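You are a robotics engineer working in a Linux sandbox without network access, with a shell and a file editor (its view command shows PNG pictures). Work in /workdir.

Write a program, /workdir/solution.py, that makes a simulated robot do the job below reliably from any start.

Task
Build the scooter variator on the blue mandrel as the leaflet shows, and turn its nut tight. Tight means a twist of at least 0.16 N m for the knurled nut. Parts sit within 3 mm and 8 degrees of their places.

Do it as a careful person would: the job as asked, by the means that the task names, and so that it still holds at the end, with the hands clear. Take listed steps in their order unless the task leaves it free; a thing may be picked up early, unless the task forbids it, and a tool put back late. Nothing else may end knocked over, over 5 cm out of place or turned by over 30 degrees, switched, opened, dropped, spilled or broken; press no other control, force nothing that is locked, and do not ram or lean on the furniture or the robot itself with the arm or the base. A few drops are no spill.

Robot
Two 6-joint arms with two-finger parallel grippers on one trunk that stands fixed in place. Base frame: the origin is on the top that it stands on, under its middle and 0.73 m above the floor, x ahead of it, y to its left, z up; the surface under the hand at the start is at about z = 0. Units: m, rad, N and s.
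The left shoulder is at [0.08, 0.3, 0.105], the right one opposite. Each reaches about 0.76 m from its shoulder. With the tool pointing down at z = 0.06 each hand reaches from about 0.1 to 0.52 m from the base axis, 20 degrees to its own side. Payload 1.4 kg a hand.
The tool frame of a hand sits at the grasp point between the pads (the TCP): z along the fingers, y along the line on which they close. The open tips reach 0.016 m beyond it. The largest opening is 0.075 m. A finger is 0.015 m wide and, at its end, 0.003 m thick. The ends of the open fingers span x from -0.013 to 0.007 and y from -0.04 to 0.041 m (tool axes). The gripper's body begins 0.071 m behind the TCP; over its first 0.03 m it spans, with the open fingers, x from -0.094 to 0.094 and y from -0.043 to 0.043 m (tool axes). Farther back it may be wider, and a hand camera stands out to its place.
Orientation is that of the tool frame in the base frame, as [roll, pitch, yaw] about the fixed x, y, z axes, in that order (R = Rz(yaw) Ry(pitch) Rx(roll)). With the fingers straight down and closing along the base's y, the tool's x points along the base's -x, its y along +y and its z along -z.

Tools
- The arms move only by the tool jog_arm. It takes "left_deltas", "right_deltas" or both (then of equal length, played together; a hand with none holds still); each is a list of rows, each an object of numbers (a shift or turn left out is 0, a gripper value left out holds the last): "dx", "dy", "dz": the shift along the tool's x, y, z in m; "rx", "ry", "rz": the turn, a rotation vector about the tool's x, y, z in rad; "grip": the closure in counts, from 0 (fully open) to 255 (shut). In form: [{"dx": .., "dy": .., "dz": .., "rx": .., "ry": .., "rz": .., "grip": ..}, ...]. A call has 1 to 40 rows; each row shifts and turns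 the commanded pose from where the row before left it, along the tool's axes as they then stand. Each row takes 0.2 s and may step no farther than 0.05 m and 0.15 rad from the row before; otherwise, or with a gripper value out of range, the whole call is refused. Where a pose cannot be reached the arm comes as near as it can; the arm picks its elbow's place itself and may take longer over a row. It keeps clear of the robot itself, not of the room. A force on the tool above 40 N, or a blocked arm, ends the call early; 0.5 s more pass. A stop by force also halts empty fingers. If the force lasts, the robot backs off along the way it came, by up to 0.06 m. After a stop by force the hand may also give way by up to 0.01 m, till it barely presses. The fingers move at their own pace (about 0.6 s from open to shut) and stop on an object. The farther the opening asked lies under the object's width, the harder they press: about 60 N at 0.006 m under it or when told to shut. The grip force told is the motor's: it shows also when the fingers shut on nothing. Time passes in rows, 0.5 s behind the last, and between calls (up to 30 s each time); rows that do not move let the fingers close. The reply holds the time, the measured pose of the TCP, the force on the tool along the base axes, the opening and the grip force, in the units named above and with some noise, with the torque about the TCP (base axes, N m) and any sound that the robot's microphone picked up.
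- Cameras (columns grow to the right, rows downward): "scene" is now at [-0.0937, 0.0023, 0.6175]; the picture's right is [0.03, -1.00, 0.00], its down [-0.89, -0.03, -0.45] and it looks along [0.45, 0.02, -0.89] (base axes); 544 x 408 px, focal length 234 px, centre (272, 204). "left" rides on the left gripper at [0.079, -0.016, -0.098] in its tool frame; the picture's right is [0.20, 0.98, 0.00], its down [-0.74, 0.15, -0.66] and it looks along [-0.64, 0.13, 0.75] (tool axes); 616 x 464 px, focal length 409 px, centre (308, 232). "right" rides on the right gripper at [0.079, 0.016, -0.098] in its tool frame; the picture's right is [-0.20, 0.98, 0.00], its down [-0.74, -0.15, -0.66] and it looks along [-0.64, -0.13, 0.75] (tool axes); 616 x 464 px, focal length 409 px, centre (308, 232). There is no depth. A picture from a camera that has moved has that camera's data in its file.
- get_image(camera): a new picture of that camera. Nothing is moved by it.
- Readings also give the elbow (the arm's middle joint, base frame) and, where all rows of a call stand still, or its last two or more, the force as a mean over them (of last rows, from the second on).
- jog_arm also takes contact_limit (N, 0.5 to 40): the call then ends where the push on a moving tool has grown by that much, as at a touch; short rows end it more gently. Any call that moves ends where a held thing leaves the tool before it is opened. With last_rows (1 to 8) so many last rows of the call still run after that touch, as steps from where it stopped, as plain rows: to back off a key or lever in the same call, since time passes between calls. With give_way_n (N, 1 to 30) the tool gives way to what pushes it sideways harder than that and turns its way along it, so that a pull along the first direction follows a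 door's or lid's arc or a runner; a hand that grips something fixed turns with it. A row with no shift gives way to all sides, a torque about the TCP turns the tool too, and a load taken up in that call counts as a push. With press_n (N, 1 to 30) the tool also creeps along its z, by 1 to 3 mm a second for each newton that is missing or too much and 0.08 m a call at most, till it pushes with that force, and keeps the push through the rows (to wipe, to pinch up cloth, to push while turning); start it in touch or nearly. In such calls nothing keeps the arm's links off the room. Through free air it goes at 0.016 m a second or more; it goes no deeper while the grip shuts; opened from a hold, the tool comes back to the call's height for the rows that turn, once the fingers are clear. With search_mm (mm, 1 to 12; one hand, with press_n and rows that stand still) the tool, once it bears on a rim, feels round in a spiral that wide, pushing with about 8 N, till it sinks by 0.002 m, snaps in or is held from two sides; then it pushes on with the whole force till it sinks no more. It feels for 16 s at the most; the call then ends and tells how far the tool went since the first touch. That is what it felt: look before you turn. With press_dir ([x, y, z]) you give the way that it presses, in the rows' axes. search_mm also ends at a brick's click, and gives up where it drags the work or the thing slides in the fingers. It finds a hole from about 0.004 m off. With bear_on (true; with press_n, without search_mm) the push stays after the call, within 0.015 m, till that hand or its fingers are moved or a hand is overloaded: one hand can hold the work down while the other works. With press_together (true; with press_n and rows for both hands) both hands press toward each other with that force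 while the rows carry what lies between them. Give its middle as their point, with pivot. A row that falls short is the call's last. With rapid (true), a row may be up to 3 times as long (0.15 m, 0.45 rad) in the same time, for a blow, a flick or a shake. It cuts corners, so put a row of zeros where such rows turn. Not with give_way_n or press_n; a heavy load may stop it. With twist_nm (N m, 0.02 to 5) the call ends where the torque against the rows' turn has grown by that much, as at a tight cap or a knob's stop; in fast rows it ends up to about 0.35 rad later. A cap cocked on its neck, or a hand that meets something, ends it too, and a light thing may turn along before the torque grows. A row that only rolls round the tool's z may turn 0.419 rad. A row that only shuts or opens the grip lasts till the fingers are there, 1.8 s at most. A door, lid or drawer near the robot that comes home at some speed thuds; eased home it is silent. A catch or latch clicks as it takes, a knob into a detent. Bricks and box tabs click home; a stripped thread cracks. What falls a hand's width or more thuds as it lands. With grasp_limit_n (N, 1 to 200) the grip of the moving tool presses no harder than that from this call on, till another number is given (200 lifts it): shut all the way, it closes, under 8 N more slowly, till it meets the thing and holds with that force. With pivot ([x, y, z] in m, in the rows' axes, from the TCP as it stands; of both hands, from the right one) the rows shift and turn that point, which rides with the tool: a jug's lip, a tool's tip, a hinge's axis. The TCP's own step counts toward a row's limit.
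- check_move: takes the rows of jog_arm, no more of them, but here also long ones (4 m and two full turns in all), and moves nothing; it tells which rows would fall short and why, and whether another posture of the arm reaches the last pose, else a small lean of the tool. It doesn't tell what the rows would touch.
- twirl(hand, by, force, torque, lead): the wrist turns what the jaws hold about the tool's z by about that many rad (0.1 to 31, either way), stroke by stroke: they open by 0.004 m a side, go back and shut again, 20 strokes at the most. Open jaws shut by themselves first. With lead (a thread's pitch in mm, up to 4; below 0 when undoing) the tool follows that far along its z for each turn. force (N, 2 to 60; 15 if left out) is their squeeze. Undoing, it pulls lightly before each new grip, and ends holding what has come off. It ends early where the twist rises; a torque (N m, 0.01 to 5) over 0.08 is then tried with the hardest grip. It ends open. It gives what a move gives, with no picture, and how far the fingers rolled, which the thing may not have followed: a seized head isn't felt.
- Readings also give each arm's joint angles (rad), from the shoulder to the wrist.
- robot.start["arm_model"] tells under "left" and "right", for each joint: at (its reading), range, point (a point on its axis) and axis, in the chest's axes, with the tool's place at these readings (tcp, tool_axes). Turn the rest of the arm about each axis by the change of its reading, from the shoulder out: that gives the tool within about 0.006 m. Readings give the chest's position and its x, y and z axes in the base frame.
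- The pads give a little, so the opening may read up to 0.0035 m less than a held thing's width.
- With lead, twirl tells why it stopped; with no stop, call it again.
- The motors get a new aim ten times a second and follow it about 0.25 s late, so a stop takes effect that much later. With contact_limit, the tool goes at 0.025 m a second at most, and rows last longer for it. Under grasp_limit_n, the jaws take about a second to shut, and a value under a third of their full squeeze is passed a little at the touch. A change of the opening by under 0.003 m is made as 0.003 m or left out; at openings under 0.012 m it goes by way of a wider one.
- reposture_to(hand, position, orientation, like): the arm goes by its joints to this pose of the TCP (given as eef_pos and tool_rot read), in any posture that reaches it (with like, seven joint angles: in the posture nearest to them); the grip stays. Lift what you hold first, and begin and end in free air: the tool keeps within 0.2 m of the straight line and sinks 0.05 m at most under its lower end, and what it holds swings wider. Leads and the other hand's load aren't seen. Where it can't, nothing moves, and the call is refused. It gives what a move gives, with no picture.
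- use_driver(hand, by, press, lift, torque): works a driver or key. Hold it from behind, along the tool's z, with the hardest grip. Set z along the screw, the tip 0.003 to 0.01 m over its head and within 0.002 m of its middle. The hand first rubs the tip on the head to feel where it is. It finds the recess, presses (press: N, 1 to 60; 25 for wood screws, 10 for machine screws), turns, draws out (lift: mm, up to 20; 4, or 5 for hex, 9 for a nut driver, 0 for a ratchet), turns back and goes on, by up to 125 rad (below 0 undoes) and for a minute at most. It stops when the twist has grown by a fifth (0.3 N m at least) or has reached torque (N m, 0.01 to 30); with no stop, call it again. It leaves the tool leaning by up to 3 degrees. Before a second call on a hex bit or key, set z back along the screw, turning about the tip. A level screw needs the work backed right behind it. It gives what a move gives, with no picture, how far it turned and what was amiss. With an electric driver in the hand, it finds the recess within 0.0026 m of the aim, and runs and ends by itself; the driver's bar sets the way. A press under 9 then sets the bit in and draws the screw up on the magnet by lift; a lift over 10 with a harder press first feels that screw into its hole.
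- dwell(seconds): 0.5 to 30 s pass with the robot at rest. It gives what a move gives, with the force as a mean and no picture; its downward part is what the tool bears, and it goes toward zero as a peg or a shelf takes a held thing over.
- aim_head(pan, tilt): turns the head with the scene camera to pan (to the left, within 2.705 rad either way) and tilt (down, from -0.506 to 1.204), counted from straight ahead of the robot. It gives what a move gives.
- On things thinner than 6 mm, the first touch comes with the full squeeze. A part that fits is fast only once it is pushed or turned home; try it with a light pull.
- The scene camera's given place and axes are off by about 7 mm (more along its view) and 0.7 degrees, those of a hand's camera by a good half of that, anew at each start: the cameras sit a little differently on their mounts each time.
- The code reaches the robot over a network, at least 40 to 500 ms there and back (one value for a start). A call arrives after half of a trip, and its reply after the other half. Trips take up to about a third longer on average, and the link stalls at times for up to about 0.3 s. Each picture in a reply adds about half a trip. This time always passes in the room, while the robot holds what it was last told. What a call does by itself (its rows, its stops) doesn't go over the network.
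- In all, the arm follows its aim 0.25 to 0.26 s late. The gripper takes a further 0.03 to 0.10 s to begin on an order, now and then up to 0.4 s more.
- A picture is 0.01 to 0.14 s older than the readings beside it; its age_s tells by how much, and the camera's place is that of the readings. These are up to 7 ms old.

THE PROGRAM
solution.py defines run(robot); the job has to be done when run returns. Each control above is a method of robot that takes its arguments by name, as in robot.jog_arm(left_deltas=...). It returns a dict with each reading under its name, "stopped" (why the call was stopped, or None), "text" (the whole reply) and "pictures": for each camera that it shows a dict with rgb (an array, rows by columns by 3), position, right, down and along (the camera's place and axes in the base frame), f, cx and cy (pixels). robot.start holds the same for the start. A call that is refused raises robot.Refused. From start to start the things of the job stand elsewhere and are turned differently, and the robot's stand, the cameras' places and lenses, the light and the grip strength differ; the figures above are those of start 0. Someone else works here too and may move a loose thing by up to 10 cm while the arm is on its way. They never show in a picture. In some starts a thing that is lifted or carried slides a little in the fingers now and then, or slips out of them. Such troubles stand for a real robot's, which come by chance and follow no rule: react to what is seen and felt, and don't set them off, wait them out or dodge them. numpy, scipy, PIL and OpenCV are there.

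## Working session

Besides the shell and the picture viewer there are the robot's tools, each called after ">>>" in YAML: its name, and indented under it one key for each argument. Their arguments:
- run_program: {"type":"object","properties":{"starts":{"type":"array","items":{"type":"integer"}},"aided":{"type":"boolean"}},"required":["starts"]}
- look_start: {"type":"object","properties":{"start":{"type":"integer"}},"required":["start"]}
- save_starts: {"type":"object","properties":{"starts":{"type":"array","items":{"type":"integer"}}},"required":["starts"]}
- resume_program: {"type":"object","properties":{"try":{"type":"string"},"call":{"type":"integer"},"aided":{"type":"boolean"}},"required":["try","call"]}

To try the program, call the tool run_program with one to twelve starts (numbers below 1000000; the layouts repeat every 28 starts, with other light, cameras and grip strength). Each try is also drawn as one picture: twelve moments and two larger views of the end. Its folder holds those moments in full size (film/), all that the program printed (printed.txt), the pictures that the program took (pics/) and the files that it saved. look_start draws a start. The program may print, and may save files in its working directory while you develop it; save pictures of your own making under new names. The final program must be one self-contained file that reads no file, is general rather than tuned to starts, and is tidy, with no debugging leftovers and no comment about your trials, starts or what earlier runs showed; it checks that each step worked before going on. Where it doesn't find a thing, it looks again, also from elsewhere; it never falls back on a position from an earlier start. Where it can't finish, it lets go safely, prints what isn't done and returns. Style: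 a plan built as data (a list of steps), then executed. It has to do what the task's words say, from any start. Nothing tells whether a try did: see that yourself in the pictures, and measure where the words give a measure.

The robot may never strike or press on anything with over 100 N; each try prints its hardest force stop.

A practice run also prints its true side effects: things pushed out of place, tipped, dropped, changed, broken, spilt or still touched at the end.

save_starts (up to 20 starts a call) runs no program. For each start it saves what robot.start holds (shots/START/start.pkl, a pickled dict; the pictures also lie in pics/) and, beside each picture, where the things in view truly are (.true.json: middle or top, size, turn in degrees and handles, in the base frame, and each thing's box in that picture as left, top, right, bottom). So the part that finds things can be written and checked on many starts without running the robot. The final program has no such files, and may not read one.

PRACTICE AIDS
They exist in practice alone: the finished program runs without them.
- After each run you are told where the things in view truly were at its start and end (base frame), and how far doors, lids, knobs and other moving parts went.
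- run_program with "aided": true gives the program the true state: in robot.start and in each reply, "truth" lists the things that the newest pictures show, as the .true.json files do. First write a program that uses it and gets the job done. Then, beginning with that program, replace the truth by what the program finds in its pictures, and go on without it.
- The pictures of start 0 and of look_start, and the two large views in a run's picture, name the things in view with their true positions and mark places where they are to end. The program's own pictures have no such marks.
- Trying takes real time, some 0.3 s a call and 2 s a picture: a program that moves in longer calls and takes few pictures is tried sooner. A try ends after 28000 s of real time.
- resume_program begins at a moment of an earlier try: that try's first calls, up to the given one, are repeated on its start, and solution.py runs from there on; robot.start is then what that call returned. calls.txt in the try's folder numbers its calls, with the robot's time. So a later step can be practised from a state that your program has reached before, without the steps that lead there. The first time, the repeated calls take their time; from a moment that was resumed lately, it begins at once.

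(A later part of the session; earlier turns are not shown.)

```bash
cd /workdir && cat src/head.py src/a_geom.py src/b_shape.py src/c_kinds.py
```

```text
"""Builds the scooter variator on its mandrel and turns the nut tight.

The hand cameras first survey the bench; their pictures calibrate the arms, map the obstacles and show the parts.
The steps of PLAN then follow one another. Each is steered and checked by fitting the parts' edges to new pictures.
The left arm builds; the right arm fetches what the left one cannot take.
"""
import itertools
import os  #DEV
os.environ["OPENBLAS_NUM_THREADS"] = "1"  #DEV
from collections import namedtuple

import cv2
import numpy as np
from scipy import ndimage
from scipy.sparse import coo_matrix
from scipy.spatial import ConvexHull
from scipy.spatial.transform import Rotation

cv2.setNumThreads(1)
MM = 1e-3
DEG = np.pi / 180
UP = np.array([0.0, 0.0, 1.0])
DOWN = np.diag([-1.0, 1.0, -1.0])


class Trouble(Exception):
    """Something did not go as planned; the step may be tried again."""


# ---------------------------------------------------------------- geometry

def rot_x(a):
    c, s = np.cos(a), np.sin(a)
    return np.array([[1, 0, 0], [0, c, -s], [0, s, c]])


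def rot_y(a):
    c, s = np.cos(a), np.sin(a)
    return np.array([[c, 0, s], [0, 1, 0], [-s, 0, c]])


def rot_z(a):
    c, s = np.cos(a), np.sin(a)
    return np.array([[c, -s, 0], [s, c, 0], [0, 0, 1]])


def exp(vector):
    return cv2.Rodrigues(np.array(vector, float))[0]


def log(matrix):
    return Rotation.from_matrix(matrix).as_rotvec()


def norm(v):
    return np.linalg.norm(v, axis=-1)


def unit(v):
    return v / (norm(v)[..., None] + 1e-12)


def wrap(angle, period=2 * np.pi):
    return (angle + period / 2) % period - period / 2


def angle_between(a, b):
    return np.arccos(np.clip(unit(a) @ unit(b), -1, 1))


def bearing(v):
    return np.arctan2(v[..., 1], v[..., 0])


def ring(radius, count, first=0.0):
    a = first + np.arange(count) * 2 * np.pi / count
    return radius * np.c_[np.cos(a), np.sin(a)]


class Pose:
    """A rigid transform, or an array of them: place p and axes R (as columns)."""

    def __init__(self, p=(0, 0, 0), R=np.eye(3)):
        self.p, self.R = np.array(p, float), np.array(R, float)

    @staticmethod
    def stack(poses):
        return Pose([pose.p for pose in poses], [pose.R for pose in poses])

    def __getitem__(self, index):
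        return Pose(self.p[index], self.R[index])

    def __matmul__(self, other):
        return Pose(self.p + (self.R @ other.p[..., None])[..., 0], self.R @ other.R)

    def __call__(self, points):
        return np.asarray(points) @ self.R.T + self.p

    def __sub__(self, other):
        return np.r_[self.p - other.p, log(self.R @ other.R.T)]

    def inv(self):
        return Pose(-self.p @ self.R, self.R.T)

    def shifted(self, shift):
        return Pose(self.p + shift, self.R)

    def raised(self, height):
        return self.shifted(height * UP)

    def nudged(self, twist):
        return Pose(self.p + twist[:3], exp(twist[3:]) @ self.R)

    def turned(self, angle, about):
        return Pose(about + rot_z(angle) @ (self.p - about), rot_z(angle) @ self.R)

    @property
    def yaw(self):
        return bearing(self.R[..., 0])


def spin(angle):
    return Pose(R=rot_z(angle))


class Hull:
    """A convex solid round some corners, which are given in mm."""

    def __init__(self, *corners):
        self.corners = np.concatenate(corners) * MM
        self.planes = np.unique(ConvexHull(self.corners).equations.round(6), axis=0)

    def heights(self, points):
        return points @ self.planes[:, :3].T + self.planes[:, 3]

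    def distance(self, points):
        return self.heights(points).max(1).min(initial=1.0)

    def hides(self, points, eye, margin):
        at_eye, at_points = self.heights(eye) - margin, self.heights(points) - margin
        crossing = at_eye / (at_eye - at_points + 1e-12)
        enter = np.where(at_points < at_eye, crossing, 0).max(1)
        leave = np.where(at_points < at_eye, 1, np.minimum(crossing, 1)).min(1)
        return enter < leave


def block(x, y, z):
    return np.array(list(itertools.product(x, y, z)), float)


def drum(radius, z, x=0.0, sides=12):
    return np.array([(x + a, b, c) for a, b in ring(radius / np.cos(np.pi / sides), sides) for c in z])
class Shape:
    """A solid that lies between a lower and an upper height map, with its sharp edges.

    It is built from turned profiles and prisms that are given in mm; it works in m.
    """

    CELL = 0.25

    def __init__(self, reach):
        self.reach = reach
        self.grid = np.arange(-reach, reach + self.CELL, self.CELL, dtype=np.float32)
        self.low = np.full((len(self.grid),) * 2, 1e3, np.float32)
        self.high = -self.low
        self.points, self.tangents = np.zeros((0, 3)), np.zeros((0, 3))
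        self.flanks = []
        self.spacing = max(0.9, reach / 25)

    def _fill(self, inside, low, high):
        inside = cv2.erode(inside.astype(np.uint8), np.ones((3, 3))) > 0
        self.low = np.where(inside, np.minimum(self.low, low), self.low).astype(np.float32)
        self.high = np.where(inside, np.maximum(self.high, high), self.high).astype(np.float32)

    def _edge(self, points, tangents):
        self.points = np.r_[self.points, points * MM]
        self.tangents = np.r_[self.tangents, unit(tangents) + 0 * points]

    def _line(self, a, b):
        a, b = np.array(a, float), np.array(b, float)
        count = max(1, round(norm(b - a) / self.spacing))
        self._edge(a + (b - a) * ((np.arange(count) + 0.5) / count)[:, None], b - a)

    def circle(self, radius, z):
        x, y = ring(radius, max(30, round(2 * np.pi * radius / self.spacing))).T
        self._edge(np.c_[x, y, z + 0 * x], np.c_[-y, x, 0 * x])
        return self

    def turned(self, *profile):
        """Adds a solid of revolution; the profile lists (radius, lower z, upper z) from the inside out."""
        radius, low, high = np.array(profile, float).T
        r = np.hypot(self.grid[:, None], self.grid)
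        self._fill((r >= radius[0]) & (r <= radius[-1]), np.interp(r, radius, low), np.interp(r, radius, high))
        for z, outward in ((low, -1), (high, 1)):
            steps = np.c_[np.diff(radius), np.diff(z)]
            slope = np.r_[outward * np.pi / 2, bearing(steps), -outward * np.pi / 2]
            moves = np.r_[True, norm(steps) > 0, True]
            for k in np.flatnonzero(moves[:-1]):
                following = slope[k + 1 + np.argmax(moves[k + 1:])]
                if radius[k] > 0 and abs(following - slope[k]) > 0.4:
                    self.circle(radius[k], z[k])
            self.flanks += [(radius[k], z[k], z[k + 1]) for k in range(len(steps))
                            if steps[k, 0] == 0 and outward * steps[k, 1] < 0]
        self.flanks.append((radius[-1], low[-1], high[-1]))
        return self

    def prism(self, outline, low, high, turns=1, first=0.0):
        """Adds copies round the z axis of an upright prism; its faces may slope (one height per corner)."""
        outline = np.array(outline, float)
        low, high = low + 0 * outline[:, 0], high + 0 * outline[:, 0]
        for turn in range(turns):
            xy = outline @ rot_z(first + 2 * np.pi * turn / turns)[:2, :2].T
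            inside = np.zeros(self.low.shape, np.uint8)
            cv2.fillPoly(inside, [np.round((xy[:, ::-1] + self.reach) / self.CELL * 16).astype(np.int32)], 1, shift=4)
            planes = np.linalg.lstsq(np.c_[xy, np.ones(len(xy))], np.c_[low, high], rcond=None)[0].T
            self._fill(inside, *(a * self.grid[:, None] + b * self.grid + c for a, b, c in planes))
            for k in range(len(xy)):
                for z in (low, high):
                    self._line([*xy[k - 1], z[k - 1]], [*xy[k], z[k]])
                if angle_between(xy[k - 1] - xy[k - 2], xy[k] - xy[k - 1]) > 0.5:
                    self._line([*xy[k - 1], low[k - 1]], [*xy[k - 1], high[k - 1]])
        return self

    def done(self):
        """Derives the solid's size, its middle, a hull round it and points all over its skin."""
        self.radius, self.height = norm(self.points[:, :2]).max(), self.points[:, 2].max()
        self.middle = self.height / 2 * UP
        self.hull = Hull(drum(self.radius / MM, (0, self.height / MM)))
        every = max(6, self.reach // 4)
        z = np.arange(0.5, self.height / MM, every * self.CELL)
        solid = (self.low[::every, ::every, None] < z) & (z < self.high[::every, ::every, None])
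        i, j, k = np.nonzero(solid & ~ndimage.binary_erosion(solid))
        self.skin = np.r_[self.points, np.c_[self.grid[i * every], self.grid[j * every], z[k]] * MM]
        return self

    def contains(self, points):
        mm = points / MM
        cell = np.clip(((mm[..., :2] + self.reach) / self.CELL + 0.5).astype(int), 0, len(self.grid) - 1)
        i, j = cell[..., 0], cell[..., 1]
        return (mm[..., 2] > self.low[i, j] + 0.3) & (mm[..., 2] < self.high[i, j] - 0.3)

    def hides(self, points, eye):
        """Tells which points this solid hides from the eye; all in its own frame."""
        hidden = self.hull.hides(points, eye, 0.0)
        points = points[hidden]
        rays = unit(eye - points)
        size = np.hypot(self.radius, self.height / 2)
        nearest = ((self.middle - points) * rays).sum(1)
        begin = np.maximum(nearest - size, 0.8 * MM)
        along = begin[:, None] + (nearest + size - begin)[:, None] * np.linspace(0, 1, 64) ** 1.5
        hidden[hidden] = self.contains(points[:, None] + along[..., None] * rays[:, None]).any(1)
        return hidden

    def outline(self, eye):
        """The edge points and tangents that are seen from the eye, with the silhouettes of round flanks."""
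        points, tangents = [self.points], [self.tangents]
        for radius, a, b in self.flanks:
            if norm(eye[:2]) > 1.3 * radius * MM and abs(b - a) > 2:
                z = np.arange(min(a, b) + 0.7, max(a, b) - 0.3, self.spacing)
                for side in (-1, 1):
                    at = bearing(eye) + side * np.arccos(radius * MM / norm(eye[:2]))
                    points.append(np.c_[radius * np.cos(at) + 0 * z, radius * np.sin(at) + 0 * z, z] * MM)
                    tangents.append(np.tile(UP, (len(z), 1)))
        points, tangents = np.concatenate(points), np.concatenate(tangents)
        seen = ~self.hides(points, eye)
        return points[seen], tangents[seen]


def box(x0, x1, half_width):
    return [(x0, -half_width), (x1, -half_width), (x1, half_width), (x0, half_width)]


def slotted(x0, x1, half_width, slot_from, half_slot):
    return [(x0, -half_width), (x1, -half_width), (x1, -half_slot), (slot_from, -half_slot),
            (slot_from, half_slot), (x1, half_slot), (x1, half_width), (x0, half_width)]


def notched_disc(radius, notch_from, half_notch):
    outline = []
    for k in range(3):
        arc = np.linspace(np.arcsin(half_notch / radius), 2 * np.pi / 3 - np.arcsin(half_notch / radius), 20)
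        corners = [(notch_from, -half_notch), (notch_from, half_notch), *(radius * np.c_[np.cos(arc), np.sin(arc)])]
        outline += list(np.array(corners) @ rot_z(2 * np.pi * k / 3)[:2, :2].T)
    return outline
# ---------------------------------------------------------------- the parts

SHAFT_TOP = 0.13
SIDEWAYS, OVERTURNED = rot_x(90 * DEG), rot_x(180 * DEG)
Grip = namedtuple('Grip', 'tool width cost')


def grips(width, centre, closing, approach, pitches, depths, cost=0.0):
    """Grips across a width (mm) at a centre. They pitch about the closing line; the tips reach a depth past the centre."""
    axes = np.c_[np.cross(closing, approach), closing, approach]
    return [Grip(Pose(np.multiply(centre, MM), axes @ rot_y(-pitch * DEG)) @ Pose([0, 0, (depth - 15.5) * MM]),
                 width * MM, cost + 0.004 * abs(pitch - pitches[0]) + 0.06 * abs(depth - depths[0]))
            for pitch in pitches for depth in depths]


def from_above(width, height, depths, closing=(0, 1, 0), cost=0.0):
    return grips(width, (0, 0, height), closing, -UP, (20, 10, 0, 30, 40, 50, -10, -20, -30, -40), depths, cost)


def all_round(width, centre, closing, depths, cost):
    """Grips from every side that is square to the closing line."""
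    return [grip for pitch in range(0, 360, 15)
            for grip in grips(width, centre, closing, np.roll(closing, 1), (pitch,), depths, cost)]


def fin_grip(pitch):
    """A grip across three fins of the fixed pulley; the fingers' straight edges slant in under its rim."""
    axes = rot_y(-(90 + pitch) * DEG)
    return Grip(Pose([0.0492, 0, 0.009], axes) @ Pose([-0.008, 0, -0.0045]), 0.0445, 0.04 * abs(pitch - 47))


class Kind:
    """A sort of part.

    It looks the same when it is turned by its period about z, and also overturned if it is reversible.
    It is mostly found in one of its usual attitudes, but may fall into a rare one.
    """

    def __init__(self, name, shape, colour, grips=(), period=0, reversible=False, usual=(np.eye(3),), rare=(),
                 heights=(0,)):
        self.name, self.shape, self.colour, self.grips, self.period = name, shape.done(), colour, grips, period * DEG
        self.usual, self.rare, self.heights = usual, rare, np.multiply(heights, MM)
        self.likenesses = Pose.stack([self.centred(rot_z(angle * DEG) @ flip).shifted(shape.middle)
                                      for angle in np.arange(0, 360, period or 10)
                                      for flip in (np.eye(3), OVERTURNED)[:1 + reversible]])

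    def centred(self, R):
        return Pose(-R @ self.shape.middle, R)

    def resting(self, R, xy=(0, 0), height=0.0):
        """The pose in which it lies with these axes on a level support."""
        pose = self.centred(R)
        return pose.shifted([*xy, height - pose(self.shape.points)[:, 2].min()])

    def stances(self, attitudes, xy, heights):
        step = min(15 * DEG, 3 * MM / self.shape.radius)
        return [self.resting(rot_z(yaw) @ R, xy, height) for R in attitudes for height in heights for yaw in
                np.arange(0, self.period + 1e-6 if abs(R[2, 2]) > 0.5 else 2 * np.pi if self.period else np.pi, step)]


def tube(bore, radius, height, chamfer):
    return Shape(int(radius) + 2).turned((bore, 0, height), (radius - chamfer, 0, height),
                                         (radius, chamfer, height - chamfer))


MANDREL = Kind('mandrel', Shape(57).turned(
    (0, 0, 130), (5.9, 0, 130), (5.9, 0, 109.5), (7, 0, 109.5), (7, 0, 43), (15, 0, 43), (15, 0, 25), (53, 0, 25),
    (55, 0, 23)), 'blue')
FIXED_PULLEY = Kind(
    'fixed pulley', Shape(56).turned((7.15, 9, 21), (12, 9, 21), (54, 9, 11.5)).prism(box(26, 52, 1.2), 0, 9, 15), 'grey',
    [fin_grip(pitch) for pitch in (47, 43, 51, 55, 59)], period=24, heights=(25,))
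SHIM = Kind('shim', tube(7.4, 12, 4, 0.1), 'gold', from_above(24, 2, (4, 2.5, 1)), reversible=True, heights=(15, 0))
BOSS = Kind('boss', tube(7.2, 12, 34, 0.8), 'grey', from_above(24, 23, (8,)), reversible=True, rare=(SIDEWAYS,))
SLIDING_PULLEY = Kind(
    'sliding pulley', Shape(56).turned((12.2, 0, 32), (16, 0.8, 32), (17, 1, 31), (17, 1, 12.5), (43, 6.6, 12.5),
                                       (43, 6.6, 30.7), (45.5, 7.2, 30.7), (45.5, 7.2, 12.3), (54, 9, 12.3))
    .prism([(16.2, 0), (40.6, -14.1), (43, 0), (40.6, 14.1)], 12.5, 22, 6)
    .prism(box(32, 42.5, 8.1), 12.5, np.array([12.6, 24, 24, 12.6]), 6, 30 * DEG)
    .prism(box(36, 44, 1.75), 12.5, 47, 3), 'grey',
    [grip for angle in range(0, 120, 10) for grip in from_above(34, 28, (3,), rot_z(angle * DEG)[:, 1])], period=120)
ROLLER = Kind(
    'roller', tube(2.3, 10, 15, 0.8).circle(7, 0).circle(7, 15), 'orange',
    grips(15, (0, 0, 7.5), UP, (1, 0, 0), (0,), (0.5,)) + from_above(20, 7.5, (2, 0), cost=0.3),
    reversible=True, usual=(SIDEWAYS, np.eye(3)), heights=(0, 7))
RAMP_PLATE = Kind(
    'ramp plate', Shape(43).turned((7.1, 0, 18), (13, 0, 18)).prism(notched_disc(41.4, 29.5, 6.8), 5, 7.5).circle(13, 7.5),
    'gold', [grip for angle in range(0, 120, 10) for grip in from_above(26, 14, (4, 2), rot_z(angle * DEG)[:, 1])], period=120)
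SLIDE = Kind(
    'slide', Shape(13).prism(slotted(-6, 6, 9.25, -0.5, 2.1), 8, 17).prism(slotted(-6, 6, 5.8, -0.5, 2.1), 0, 8), 'white',
    [grip for side in (1, -1) for grip in from_above(18.5, 12.5, (2.5, 1), (0, side, 0))
     + all_round(18.5, (0, 0, 12), (0, side, 0), (0,), 0.5) + all_round(12, (0, 0, 10), (side, 0, 0), (2, 0), 1.0)],
    period=360, rare=(OVERTURNED, rot_y(90 * DEG), rot_y(-90 * DEG), SIDEWAYS, SIDEWAYS.T))
SPACER = Kind('spacer', tube(7.5, 13, 10, 0.3), 'grey', from_above(26, 5.5, (4, 2)), reversible=True, rare=(SIDEWAYS,))
NUT = Kind('nut', tube(6, 16, 14, 0.8), 'grey', from_above(32, 8, (5, 3)), reversible=True, rare=(SIDEWAYS,))

PULLEY_REST = Kind('pulley rest', Shape(33).turned((0, 0, 44), (7, 0, 44), (7, 0, 25), (19, 0, 25), (19, 0, 8), (32, 0, 8)),
                   'wood')
SHIM_REST = Kind('shim rest', Shape(30).prism(box(-22, 22, 18), 0, 3).prism(box(-4.5, 4.5, 18), 3, 15), 'wood', period=180)
RACK = Kind('rack', Shape(82).prism(box(-72, 72, 36), 0, 8).prism(np.add(box(-72, 72, 2), (0, 10)), 8, 10, 2)
            .prism(np.add(box(-72, 72, 2), (0, 30)), 8, 10, 2), 'wood', period=180)

KIT = {MANDREL: 1, SLIDING_PULLEY: 1, FIXED_PULLEY: 1, RAMP_PLATE: 1, ROLLER: 6, SHIM: 1, NUT: 1, SPACER: 1, BOSS: 1,
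       SLIDE: 3}


class Part:
    def __init__(self, kind, pose):
        self.kind, self.pose, self.fitted, self.score = kind, pose, False, 0.0

    @property
    def middle(self):
        return self.pose(self.kind.shape.middle)

    def support(self):
        """The height of the usual support that it lies on."""
        lowest = self.pose(self.kind.shape.points)[:, 2].min()
        return self.kind.heights[abs(self.kind.heights - lowest).argmin()]
```

```bash
cd /workdir && cat src/d_arm.py src/e_view.py
```

```text
# ---------------------------------------------------------------- the arms

JOINTS_LOW = np.array([-2.583, -1.536, 0.035, -1.536, 0.25, -2.059])
JOINTS_HIGH = np.array([3.019, 2.059, 3.054, 1.536, 2.89, 2.059])
UPPER_ARM, FOREARM, FOREARM_BEND, WRIST_LINK = 0.264, np.hypot(0.245, 0.06), np.arctan2(0.06, 0.245), 0.074
WRIST_TO_TCP = np.array([0.044, 0.0, 0.1663])
JOINT_PLAY = np.array([0.007, 0.017, 0.018, 0.021, 0.019, 0.014])
SAG = np.array([[0, 5, 0, 0, 0, 0], [0, 2.8, 3.2, 0, 0, 0], [0, 1.4, 1.7, 4.5, 0, 0]]) * 1e-3
WIDEST = 0.075

TIPS = np.array([0.0, 0.0, 0.012])
FINGER_TIP = Hull(block((-6.7, 7.1), (0, 2), (15.5,)), block((-28, 7.3), (0, 6.3), (-13.5,)))
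FINGER = Hull(block((-28, 7.3), (0, 6.3), (-13.5,)), block((-62, 7.4), (1, 22.5), (-52,)),
              block((-80, 7.4), (2, 25), (-71,)))
HAND = [Hull(block((-94, 8), (-46, 46), (-100, -71))), Hull(drum(35, (-200, -100), -44, 8)),
        Hull(block((-15, 102), (-32, 32), (-125, -92)))]


def sag(q):
    """How far the joints give under the arm's weight."""
    return np.sin(np.cumsum(q[..., 1:4], -1) - [0, FOREARM_BEND, 0]) @ SAG


class Arm:
    """One arm: its kinematics, corrected by the calibration, and moves that make up for the joints' friction."""

    def __init__(self, robot, name):
        self.robot, self.name = robot, name
        self.side = 1 if name == 'left' else -1
        self.base = np.array([0.06, 0.3 * self.side, 0.0])
        self.offsets, self.shift = np.zeros(6), np.zeros(3)
        self.lag = np.array([-JOINT_PLAY, JOINT_PLAY])
        self.read(robot.start)
        self.command, self.first_joints = self.q, self.q
        self.given_mount = self.nominal(self.q).inv() @ camera_pose(robot.start['pictures'][name])
        self.mount = self.rough_mount = self.given_mount
        self.bench_tint = None
        self.held = self.in_hand = None

    def links(self, q):
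        """The places of the shoulder, the elbow, the forearm's end and the wrist."""
        angles = np.array([q[1], q[1] + q[2] - FOREARM_BEND, q[1] + q[2] + q[3]])
        lengths = np.array([UPPER_ARM, FOREARM, WRIST_LINK])
        r, z = np.cumsum([0.02, *lengths * np.sin(angles)]), np.cumsum([0.105, *lengths * np.cos(angles)])
        return self.base + np.c_[r * np.cos(q[0]), -self.side * r * np.sin(q[0]), z]

    def nominal(self, q):
        R = (rot_z(-self.side * q[0]) @ rot_y(q[1] + q[2] + q[3] - np.pi) @ rot_x(self.side * (q[4] - np.pi / 2))
             @ rot_z(self.side * q[5]) @ DOWN)
        return Pose(self.links(q)[-1] + R @ WRIST_TO_TCP, R)

    def nominal_joints(self, pose):
        """The joint angles for a pose or an array of poses; NaN where the arm is too short."""
        wrist = pose.p - pose.R @ WRIST_TO_TCP - self.base
        heading = bearing(wrist)
        c, s, axes = np.cos(heading)[..., None], np.sin(heading)[..., None], pose.R @ DOWN
        ahead, aside = c * axes[..., 0, :] + s * axes[..., 1, :], c * axes[..., 1, :] - s * axes[..., 0, :]
        pitch = np.arctan2(ahead[..., 2], axes[..., 2, 2]) + np.pi
        r = norm(wrist[..., :2]) - 0.02 - WRIST_LINK * np.sin(pitch)
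        z = wrist[..., 2] - 0.105 - WRIST_LINK * np.cos(pitch)
        cosine = (r * r + z * z - UPPER_ARM ** 2 - FOREARM ** 2) / (2 * UPPER_ARM * FOREARM)
        bend = np.arccos(np.where(abs(cosine) < 0.97, cosine, np.nan))
        shoulder = np.arctan2(r, z) - np.arctan2(FOREARM * np.sin(bend), UPPER_ARM + FOREARM * np.cos(bend))
        elbow = bend + FOREARM_BEND
        return np.stack([-self.side * heading, shoulder, elbow, pitch - shoulder - elbow,
                         np.pi / 2 - self.side * np.arcsin(np.clip(aside[..., 2], -1, 1)),
                         self.side * np.arctan2(aside[..., 0], aside[..., 1])], -1)

    def pose(self, q=None):
        """Where the tool truly is at these readings."""
        q = self.q if q is None else q
        return self.nominal(q + self.offsets + sag(q)).shifted(self.shift)

    def joints(self, pose):
        q = self.nominal_joints(pose.shifted(-self.shift)) - self.offsets
        return q - sag(q)

    @staticmethod
    def leeway(q):
        """How far the joints are from their limits, less their play; negative where they cannot go."""
        return np.nan_to_num((np.minimum(q - JOINTS_LOW, JOINTS_HIGH - q) - JOINT_PLAY).min(-1), nan=-1.0)

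    def read(self, reply):
        self.reading = Pose(reply[self.name + '_eef_pos'],
                            Rotation.from_euler('xyz', reply[self.name + '_tool_rot']).as_matrix())
        self.q, self.gap = self.nominal_joints(self.reading), reply[self.name + '_finger_gap']

    def rows(self, commands):
        """Rows of jog_arm that lead through these joint commands, and the command at the end of each."""
        rows, ends, last = [], [], self.command
        for command in commands:
            for count in itertools.count(1):
                between = np.linspace(last, command, count + 1)
                steps = [self.nominal(a).inv() @ self.nominal(b) - Pose() for a, b in zip(between, between[1:])]
                if all(norm(step[:3]) < 0.048 and norm(step[3:]) < 0.145 for step in steps):
                    break
            rows += [dict(zip(('dx', 'dy', 'dz', 'rx', 'ry', 'rz'), step.tolist())) for step in steps]
            ends += list(between[1:])
            last = command
        return rows, ends

    def send(self, commands, **options):
        rows, ends = self.rows(commands)
        for first in range(0, len(rows), 40):
            reply = self.robot.jog_arm(**{self.name + '_deltas': rows[first:first + 40]}, **options)
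            self.read(reply)
            self.command = ends[first:first + 40][-1]
            if reply['stopped'] or 'out of reach' in reply['text']:
                self.regain_command(reply)
                raise Trouble(f"the {self.name} arm stopped: {reply['stopped'] or 'out of reach'}")
        return reply

    def regain_command(self, reply):
        """After a call that ended early, makes the commanded pose a known one again."""
        self.command = self.q
        if 'commanded pose is now' not in reply['text']:
            try:
                self.read(self.robot.reposture_to(hand=self.name, position=self.reading.p.tolist(),
                                                  orientation=reply[self.name + '_tool_rot']))
            except self.robot.Refused:
                pass

    def commands(self, path):
        """Commands that lead each joint by its lag, in the way that it has to go, and these ways."""
        commands, command, ways, last = [], self.command, np.zeros(6), self.q
        for q in path:
            moving = abs(q - last) > 0.0006
            ways, last = np.where(moving, np.sign(q - last), ways), np.where(moving, q, last)
            command = np.where(moving, q + self.lag[(ways > 0).astype(int), range(6)], command)
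            commands.append(np.clip(command, JOINTS_LOW + 0.004, JOINTS_HIGH - 0.004))
        return commands, ways

    def follow(self, path, learn=0.0, rest=2, **options):
        """Moves through these joint readings; a short move through free air may teach the lags."""
        commands, ways = self.commands(path)
        reply = self.send(commands + commands[-1:] * rest, **options)
        rising = (ways > 0).astype(int)
        surprise = learn * abs(ways) * np.clip(self.command - self.q - self.lag[rising, range(6)], -0.015, 0.015)
        self.lag += np.where([ways < 0, ways > 0], surprise, 0.5 * surprise)
        return reply

    def line(self, goal, step):
        """The joint readings along a straight way to the goal."""
        here = self.pose()
        twist = goal - here
        count = int(max(norm(twist[:3]) / step, norm(twist[3:]) / 0.08)) + 1
        path = self.joints(Pose.stack([here.nudged(twist * k / count) for k in range(1, count + 1)]))
        if self.leeway(path).min() < -0.03:
            raise Trouble(f'the {self.name} arm cannot reach')
        return list(path)

    def go_straight(self, goal, step=10 * MM, **options):
        return self.follow(self.line(goal, step), **options)

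    def settle(self, goal, within=(1.2 * MM, 1.2 * MM), point=TIPS, tries=6, side=UP):
        """Lands the joints that are off, again and again, till a point of the tool reads as at the goal.

        The joints stick and slip, so each backs off and comes anew, as the tool comes from that side.
        The tolerances are those along the arm and across it.
        """
        q = self.joints(goal)
        if self.leeway(q) < -0.03:
            raise Trouble(f'the {self.name} arm cannot reach')
        descent = np.nan_to_num(q - self.joints(goal.shifted(6 * MM * unit(side))))
        ways = np.where(abs(descent) > 1e-3, np.sign(descent), 1)
        for attempt in range(tries):
            error = (goal(point) - self.pose()(point)) @ rot_z(-self.side * q[0])
            askew = abs(q - self.q) > 0.012
            along, across = abs(error[0]) > within[0] or abs(error[2]) > 1.5 * MM, abs(error[1]) > within[1]
            off = askew | np.array([across, along, along, along, across, across])
            if not off.any():
                break
            back = np.where(off, q - ways * np.maximum(abs(descent), 0.01), self.q)
            self.follow([back, back, np.where(off, q, self.q)], 0.7 if attempt == 0 else 0.35)

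    def grip(self, gap, **options):
        counts = int(np.clip(round(255 * (1 - gap / WIDEST)), 0, 255))
        self.read(self.robot.jog_arm(**{self.name + '_deltas': [{'grip': counts}]}, **options))

    def look(self):
        picture = self.robot.get_image(camera=self.name)['pictures'][self.name]
        return View(picture, self)

    def clearance(self, q, gap, obstacles, load=None):
        """The room, up to 30 mm, between the obstacle points or the bench and the arm with its load (hull, in hand)."""
        tool = self.pose(q)
        near = (obstacles - tool.p) @ tool.R
        near = near[(near[:, 2] < (0.14 if load else 0.046)) & (abs(near[:, :2]) < 0.135).all(1)]
        beside = near[(abs(near[:, 1]) < gap / 2 + 0.055) & (near[:, 0] < 0.037) & (near[:, 2] < 0.046)]
        beside[:, 1] = abs(beside[:, 1]) - gap / 2
        behind = near[near[:, 2] < -0.04]
        rooms = [30 * MM]
        for hull, points, allowance, reach in ([(FINGER_TIP, beside, 0, gap / 2), (FINGER, beside, 0.7 * MM, gap / 2)]
                                               + [(hull, behind, 4 * MM, 0) for hull in HAND]):
            lowest = tool.p[2] + min((hull.corners * [1, side, 1] + [0, side * reach, 0]).dot(tool.R[2]).min()
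                                     for side in (1, -1))
            rooms.append(min(hull.distance(points), lowest) - allowance)
        if load:
            hull, in_hand = load
            rooms += [hull.distance(in_hand.inv()(near)), (tool @ in_hand)(hull.corners)[:, 2].min()]
        links = self.links(q + self.offsets)[1:] + self.shift
        high = obstacles[obstacles[:, 2] > links[:, 2].min() - 0.07]
        for a, b in zip(links, links[1:]):
            share = np.clip((high - a) @ (b - a) / norm(b - a) ** 2, 0, 1)
            rooms.append(min(norm(high - a - share[:, None] * (b - a)).min(initial=1.0), b[2]) - 0.04)
        return min(rooms)

    def load(self):
        return self.held and (self.held.kind.shape.hull, self.in_hand)

    def sweep(self, a, b, step):
        """Joint readings from a to b, no more than about a step apart at any point of the hand."""
        poses = [self.pose(q) for q in np.linspace(a, b, 5)]
        length = sum(max(norm((y - x)[:3]), 0.27 * norm((y - x)[3:])) for x, y in zip(poses, poses[1:]))
        return list(np.linspace(a, b, int(length / step) + 2)[1:])

    def detours(self, a, b):
        """Lists of joint readings to pass on the way from a to b, the plainest first."""
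        def lifted(q, by):
            return np.clip(q - by * np.array([0, 1, -0.25, 0, 0, 0]), JOINTS_LOW + 0.1, JOINTS_HIGH - 0.1)

        yield []
        for by in (0.15, 0.3, 0.5, 0.8):
            yield from ([lifted((a + b) / 2, 1.5 * by)], [lifted(a, by)], [lifted(b, by)],
                        [lifted(a, by), lifted(b, by)])
        chance = np.random.default_rng(0)
        for _ in range(150):
            yield [lifted(q + chance.normal(0, 0.25, 6), chance.uniform(0, 0.9)) for q in (a, b)]

    def travel(self, goal, obstacles, room=18 * MM):
        """Goes to these joint readings on a way that keeps clear of the obstacles."""
        ends = [(self.pose(q), self.clearance(q, self.gap, obstacles, self.load())) for q in (self.q, goal)]

        def is_clear(q):
            here = self.pose(q)
            need = min(room, *(has - 1.5 * MM + 0.12 * norm(here.p - end.p) for end, has in ends))
            return self.clearance(q, self.gap, obstacles, self.load()) >= need

        for vias in self.detours(self.q, goal):
            legs = list(zip([self.q] + vias, vias + [goal]))
            if all(is_clear(q) for a, b in legs for q in self.sweep(a, b, 15 * MM)):
                path = [q for a, b in legs for q in self.sweep(a, b, 34 * MM) + [b]]
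                path[-2] = 0.8 * path[-1] + 0.2 * (path[-3] if len(path) > 2 else self.q)
                rows = self.rows(self.commands(path)[0])[0]
                if 'every row' in self.robot.check_move(**{self.name + '_deltas': rows[:40]})['text']:
                    return self.follow(path, rest=3)
        raise Trouble(f'the {self.name} arm finds no free way')

    def posture(self, heading, radius, height, lean):
        """The joint readings for a tool that leans outward at this place."""
        return self.joints(Pose(self.base + rot_z(heading) @ [radius, 0, height], rot_z(heading) @ rot_y(-lean) @ DOWN))

    def rise(self):
        """Lifts the hand straight up from where it starts."""
        out = self.pose().p - self.base
        self.go_straight(self.pose(self.posture(bearing(out), norm(out[:2]), 0.24, 35 * DEG)), 20 * MM)

    def park(self, obstacles):
        self.travel(self.posture(self.side * 50 * DEG, 0.27, 0.3, 40 * DEG), obstacles)

    def viewpoint(self, target, distance, heading, tilt, roll):
        """The joint readings at which the camera sees the target past the fingers, along a ray tilted from plumb."""
        ray = unit(self.mount.R @ [0, -0.27, 1])
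        across = unit(np.cross(ray, [1, 0, 0]))
        in_tool = np.c_[np.cross(across, ray), across, ray]
        ahead = bearing(target - self.base)
        in_room = rot_z(ahead + heading) @ rot_y(-tilt) @ rot_z(roll - heading) @ DOWN
        R = in_room @ in_tool.T
        return self.joints(Pose(target - distance * in_room[:, 2] - R @ self.mount.p, R))
# ---------------------------------------------------------------- pictures

FAINT_EDGE = 0.03 ** 2


def camera_pose(picture):
    axes = np.c_[picture['right'], picture['down'], picture['along']]
    return Pose(picture['position'], Rotation.from_matrix(axes).as_matrix())


def fade(x, none, full):
    return np.clip((x - none) / (full - none), 0, 1)


def tint(rgb):
    """Red over green, green over blue, and the brightness; all as logarithms."""
    return cv2.transform(cv2.log(np.float32(rgb) + 6), np.array([[1, -1, 0], [0, 1, -1], [1 / 3] * 3]))


COLOURS = dict(
    bench=lambda red, yellow, light: (fade(abs(red - 0.25 * yellow), 0.11, 0.06) * fade(abs(yellow - 0.08), 0.26, 0.17)
                                      * fade(abs(light + 0.15), 0.95, 0.75)),
    grey=lambda red, yellow, light: fade(red, -0.08, -0.16) * fade(abs(yellow + 0.19), 0.26, 0.16),
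    white=lambda red, yellow, light: fade(red, -0.05, -0.12) * fade(abs(yellow + 0.1), 0.25, 0.15) * fade(light, 0, 0.4),
    gold=lambda red, yellow, light: fade(yellow - 1.3 * red, 0.2, 0.33) * fade(red, 0.3, 0.2),
    wood=lambda red, yellow, light: fade(abs(red - 0.25 * yellow), 0.11, 0.06) * fade(light + 2 * yellow, 0.2, 0.45),
    orange=lambda red, yellow, light: fade(red, 0.18, 0.35),
    blue=lambda red, yellow, light: fade(yellow + red, -0.65, -0.9))


class View:
    """A picture with the true pose of its camera; a hand's picture also knows the arm's readings."""

    def __init__(self, picture, arm=None):
        self.rgb, self.f = np.asarray(picture['rgb'], np.uint8), picture['f']
        self.centre = np.array([picture['cx'], picture['cy']]) - 0.5
        self.size = np.array(self.rgb.shape[1::-1])
        self.camera, self.arm = camera_pose(picture), arm
        self.bench_tint = arm and arm.bench_tint
        if arm:
            self.q, self.gap = arm.nominal_joints(self.camera @ arm.given_mount.inv()), arm.gap
            self.place(arm.pose(self.q))

    def place(self, tool):
        self.tool, self.camera = tool, tool @ self.arm.mount

    def project(self, points):
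        local = (points - self.camera.p) @ self.camera.R
        return self.f * local[..., :2] / np.maximum(local[..., 2:], 0.01) + self.centre

    def rays(self, pixels):
        """Unit rays through these pixels, in the camera's axes."""
        return unit(np.c_[(pixels - self.centre) / self.f, np.ones(len(pixels))])

    def fingers(self):
        """The hulls of the fingers with their poses; one finger is the mirror image of the other."""
        return [(hull, self.tool @ Pose([0, side * self.gap / 2, 0], np.diag([1, side, 1])))
                for side in (1, -1) for hull in (FINGER_TIP, FINGER)] if self.arm else []

    def shows(self, points, margin=0.7 * MM):
        """Tells which points lie in the picture and are not behind the fingers."""
        pixels = self.project(points)
        seen = (pixels > 3).all(1) & (pixels < self.size * [1, 0.82 if self.arm else 1] - 4).all(1)
        for hull, pose in self.fingers():
            seen &= ~hull.hides(pose.inv()(points), pose.inv()(self.camera.p), margin)
        return seen

    def clear_pixels(self):
        """A mask of the pixels that show nothing of the hand."""
        mask = np.ones(self.rgb.shape[:2], np.uint8)
        for hull, pose in self.fingers():
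            cv2.fillConvexPoly(mask, cv2.convexHull(self.project(pose(hull.corners)).astype(np.int32)), 0)
            mask[int(0.84 * self.size[1]):] = 0
        return cv2.erode(mask, np.ones((21, 21)))

    def colours(self, *names):
        """How much each pixel has these colours, which are judged against the bench's."""
        channels = [channel - bench for channel, bench in zip(cv2.split(tint(cv2.blur(self.rgb, (3, 3)))), self.bench_tint)]
        return [COLOURS[name](*channels) for name in names]

    def tint_at(self, points):
        column, row = self.project(points[self.shows(points)]).round().astype(int).T
        return tint(self.rgb)[row, column]

    def from_above(self, image, grid, height):
        """The image as it falls on a level grid at this height."""
        to_camera = self.camera.R.T @ np.c_[[0, grid.cell, 0], [grid.cell, 0, 0], [*grid.corner, height] - self.camera.p]
        to_pixels = np.array([[self.f, 0, self.centre[0]], [0, self.f, self.centre[1]], [0, 0, 1]]) @ to_camera
        warped = cv2.warpPerspective(image, to_pixels, grid.shape[::-1], flags=cv2.INTER_LINEAR | cv2.WARP_INVERSE_MAP)
        rows, columns = np.ogrid[:grid.shape[0], :grid.shape[1]]
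        return warped * (to_camera[2, 0] * columns + to_camera[2, 2] > -to_camera[2, 1] * rows)


class Grid:
    """Level cells over a stretch of the bench."""

    def __init__(self, corner, size, cell):
        self.corner, self.cell, self.shape = np.array(corner), cell, tuple(int(s / cell) for s in size)
        self.xy = self.corner + cell * np.dstack(np.indices(self.shape))


class Edges:
    """The strength and the direction of the edges in a piece of a picture."""

    def __init__(self, view, points, margin):
        pixels = view.project(points)
        self.corner = np.clip(pixels.min(0) - margin, 0, view.size - 8).astype(int)
        far = np.clip(pixels.max(0) + margin, self.corner + 8, view.size).astype(int)
        piece = cv2.GaussianBlur(np.float32(view.rgb[self.corner[1]:far[1], self.corner[0]:far[0]]), (0, 0), 0.6)
        light = 8 * (cv2.GaussianBlur(piece.mean(-1), (0, 0), 3) + 40)
        x, y = cv2.Sobel(piece, -1, 1, 0), cv2.Sobel(piece, -1, 0, 1)
        tensor = np.dstack([(x * x - y * y).sum(-1), 2 * (x * y).sum(-1), (x * x + y * y).sum(-1)])
        self.tensor = tensor / light[..., None] ** 2

    def sample(self, image, pixels, normals):
        """The part of the image's edges that runs across the normals, and its last channel."""
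        x, y = normals.T[..., None]
        values = cv2.remap(image, np.float32(pixels - self.corner), None, cv2.INTER_LINEAR)
        return values[..., 0] * (x * x - y * y) + values[..., 1] * 2 * x * y, values[..., 2]

    def softened(self, blur):
        return cv2.GaussianBlur(self.tensor / (self.tensor[..., 2:] + 2 * FAINT_EDGE), (0, 0), blur)

    def nearest(self, pixels, normals, reach):
        """How far along its normal each pixel is from a fitting edge, and how good that edge is."""
        steps = np.arange(-reach - 0.5, reach + 0.6, 0.5)
        across, total = self.sample(self.tensor, pixels[:, None] + steps[:, None] * normals[:, None], normals)
        strength = np.sqrt(np.maximum(across + total, 0))
        before, here, after = (strength[:, :-2], strength[:, 1:-1], strength[:, 2:])
        quality = (here > before) * (here >= after) * np.maximum(across / (total + FAINT_EDGE), 0)[:, 1:-1] ** 2
        quality = quality * np.exp(-(1.2 * steps[1:-1] / reach) ** 2)
        rows, best = np.arange(len(pixels)), quality.argmax(1)
        around = np.clip(best[:, None] + np.arange(-1, 4), 0, len(steps) - 1)
        peak = strength[rows[:, None], around]
        peak = np.maximum(peak - 0.6 * peak[:, 2:3], 0) + 1e-9
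        return (peak * steps[around]).sum(1) / peak.sum(1), quality[rows, best]
```

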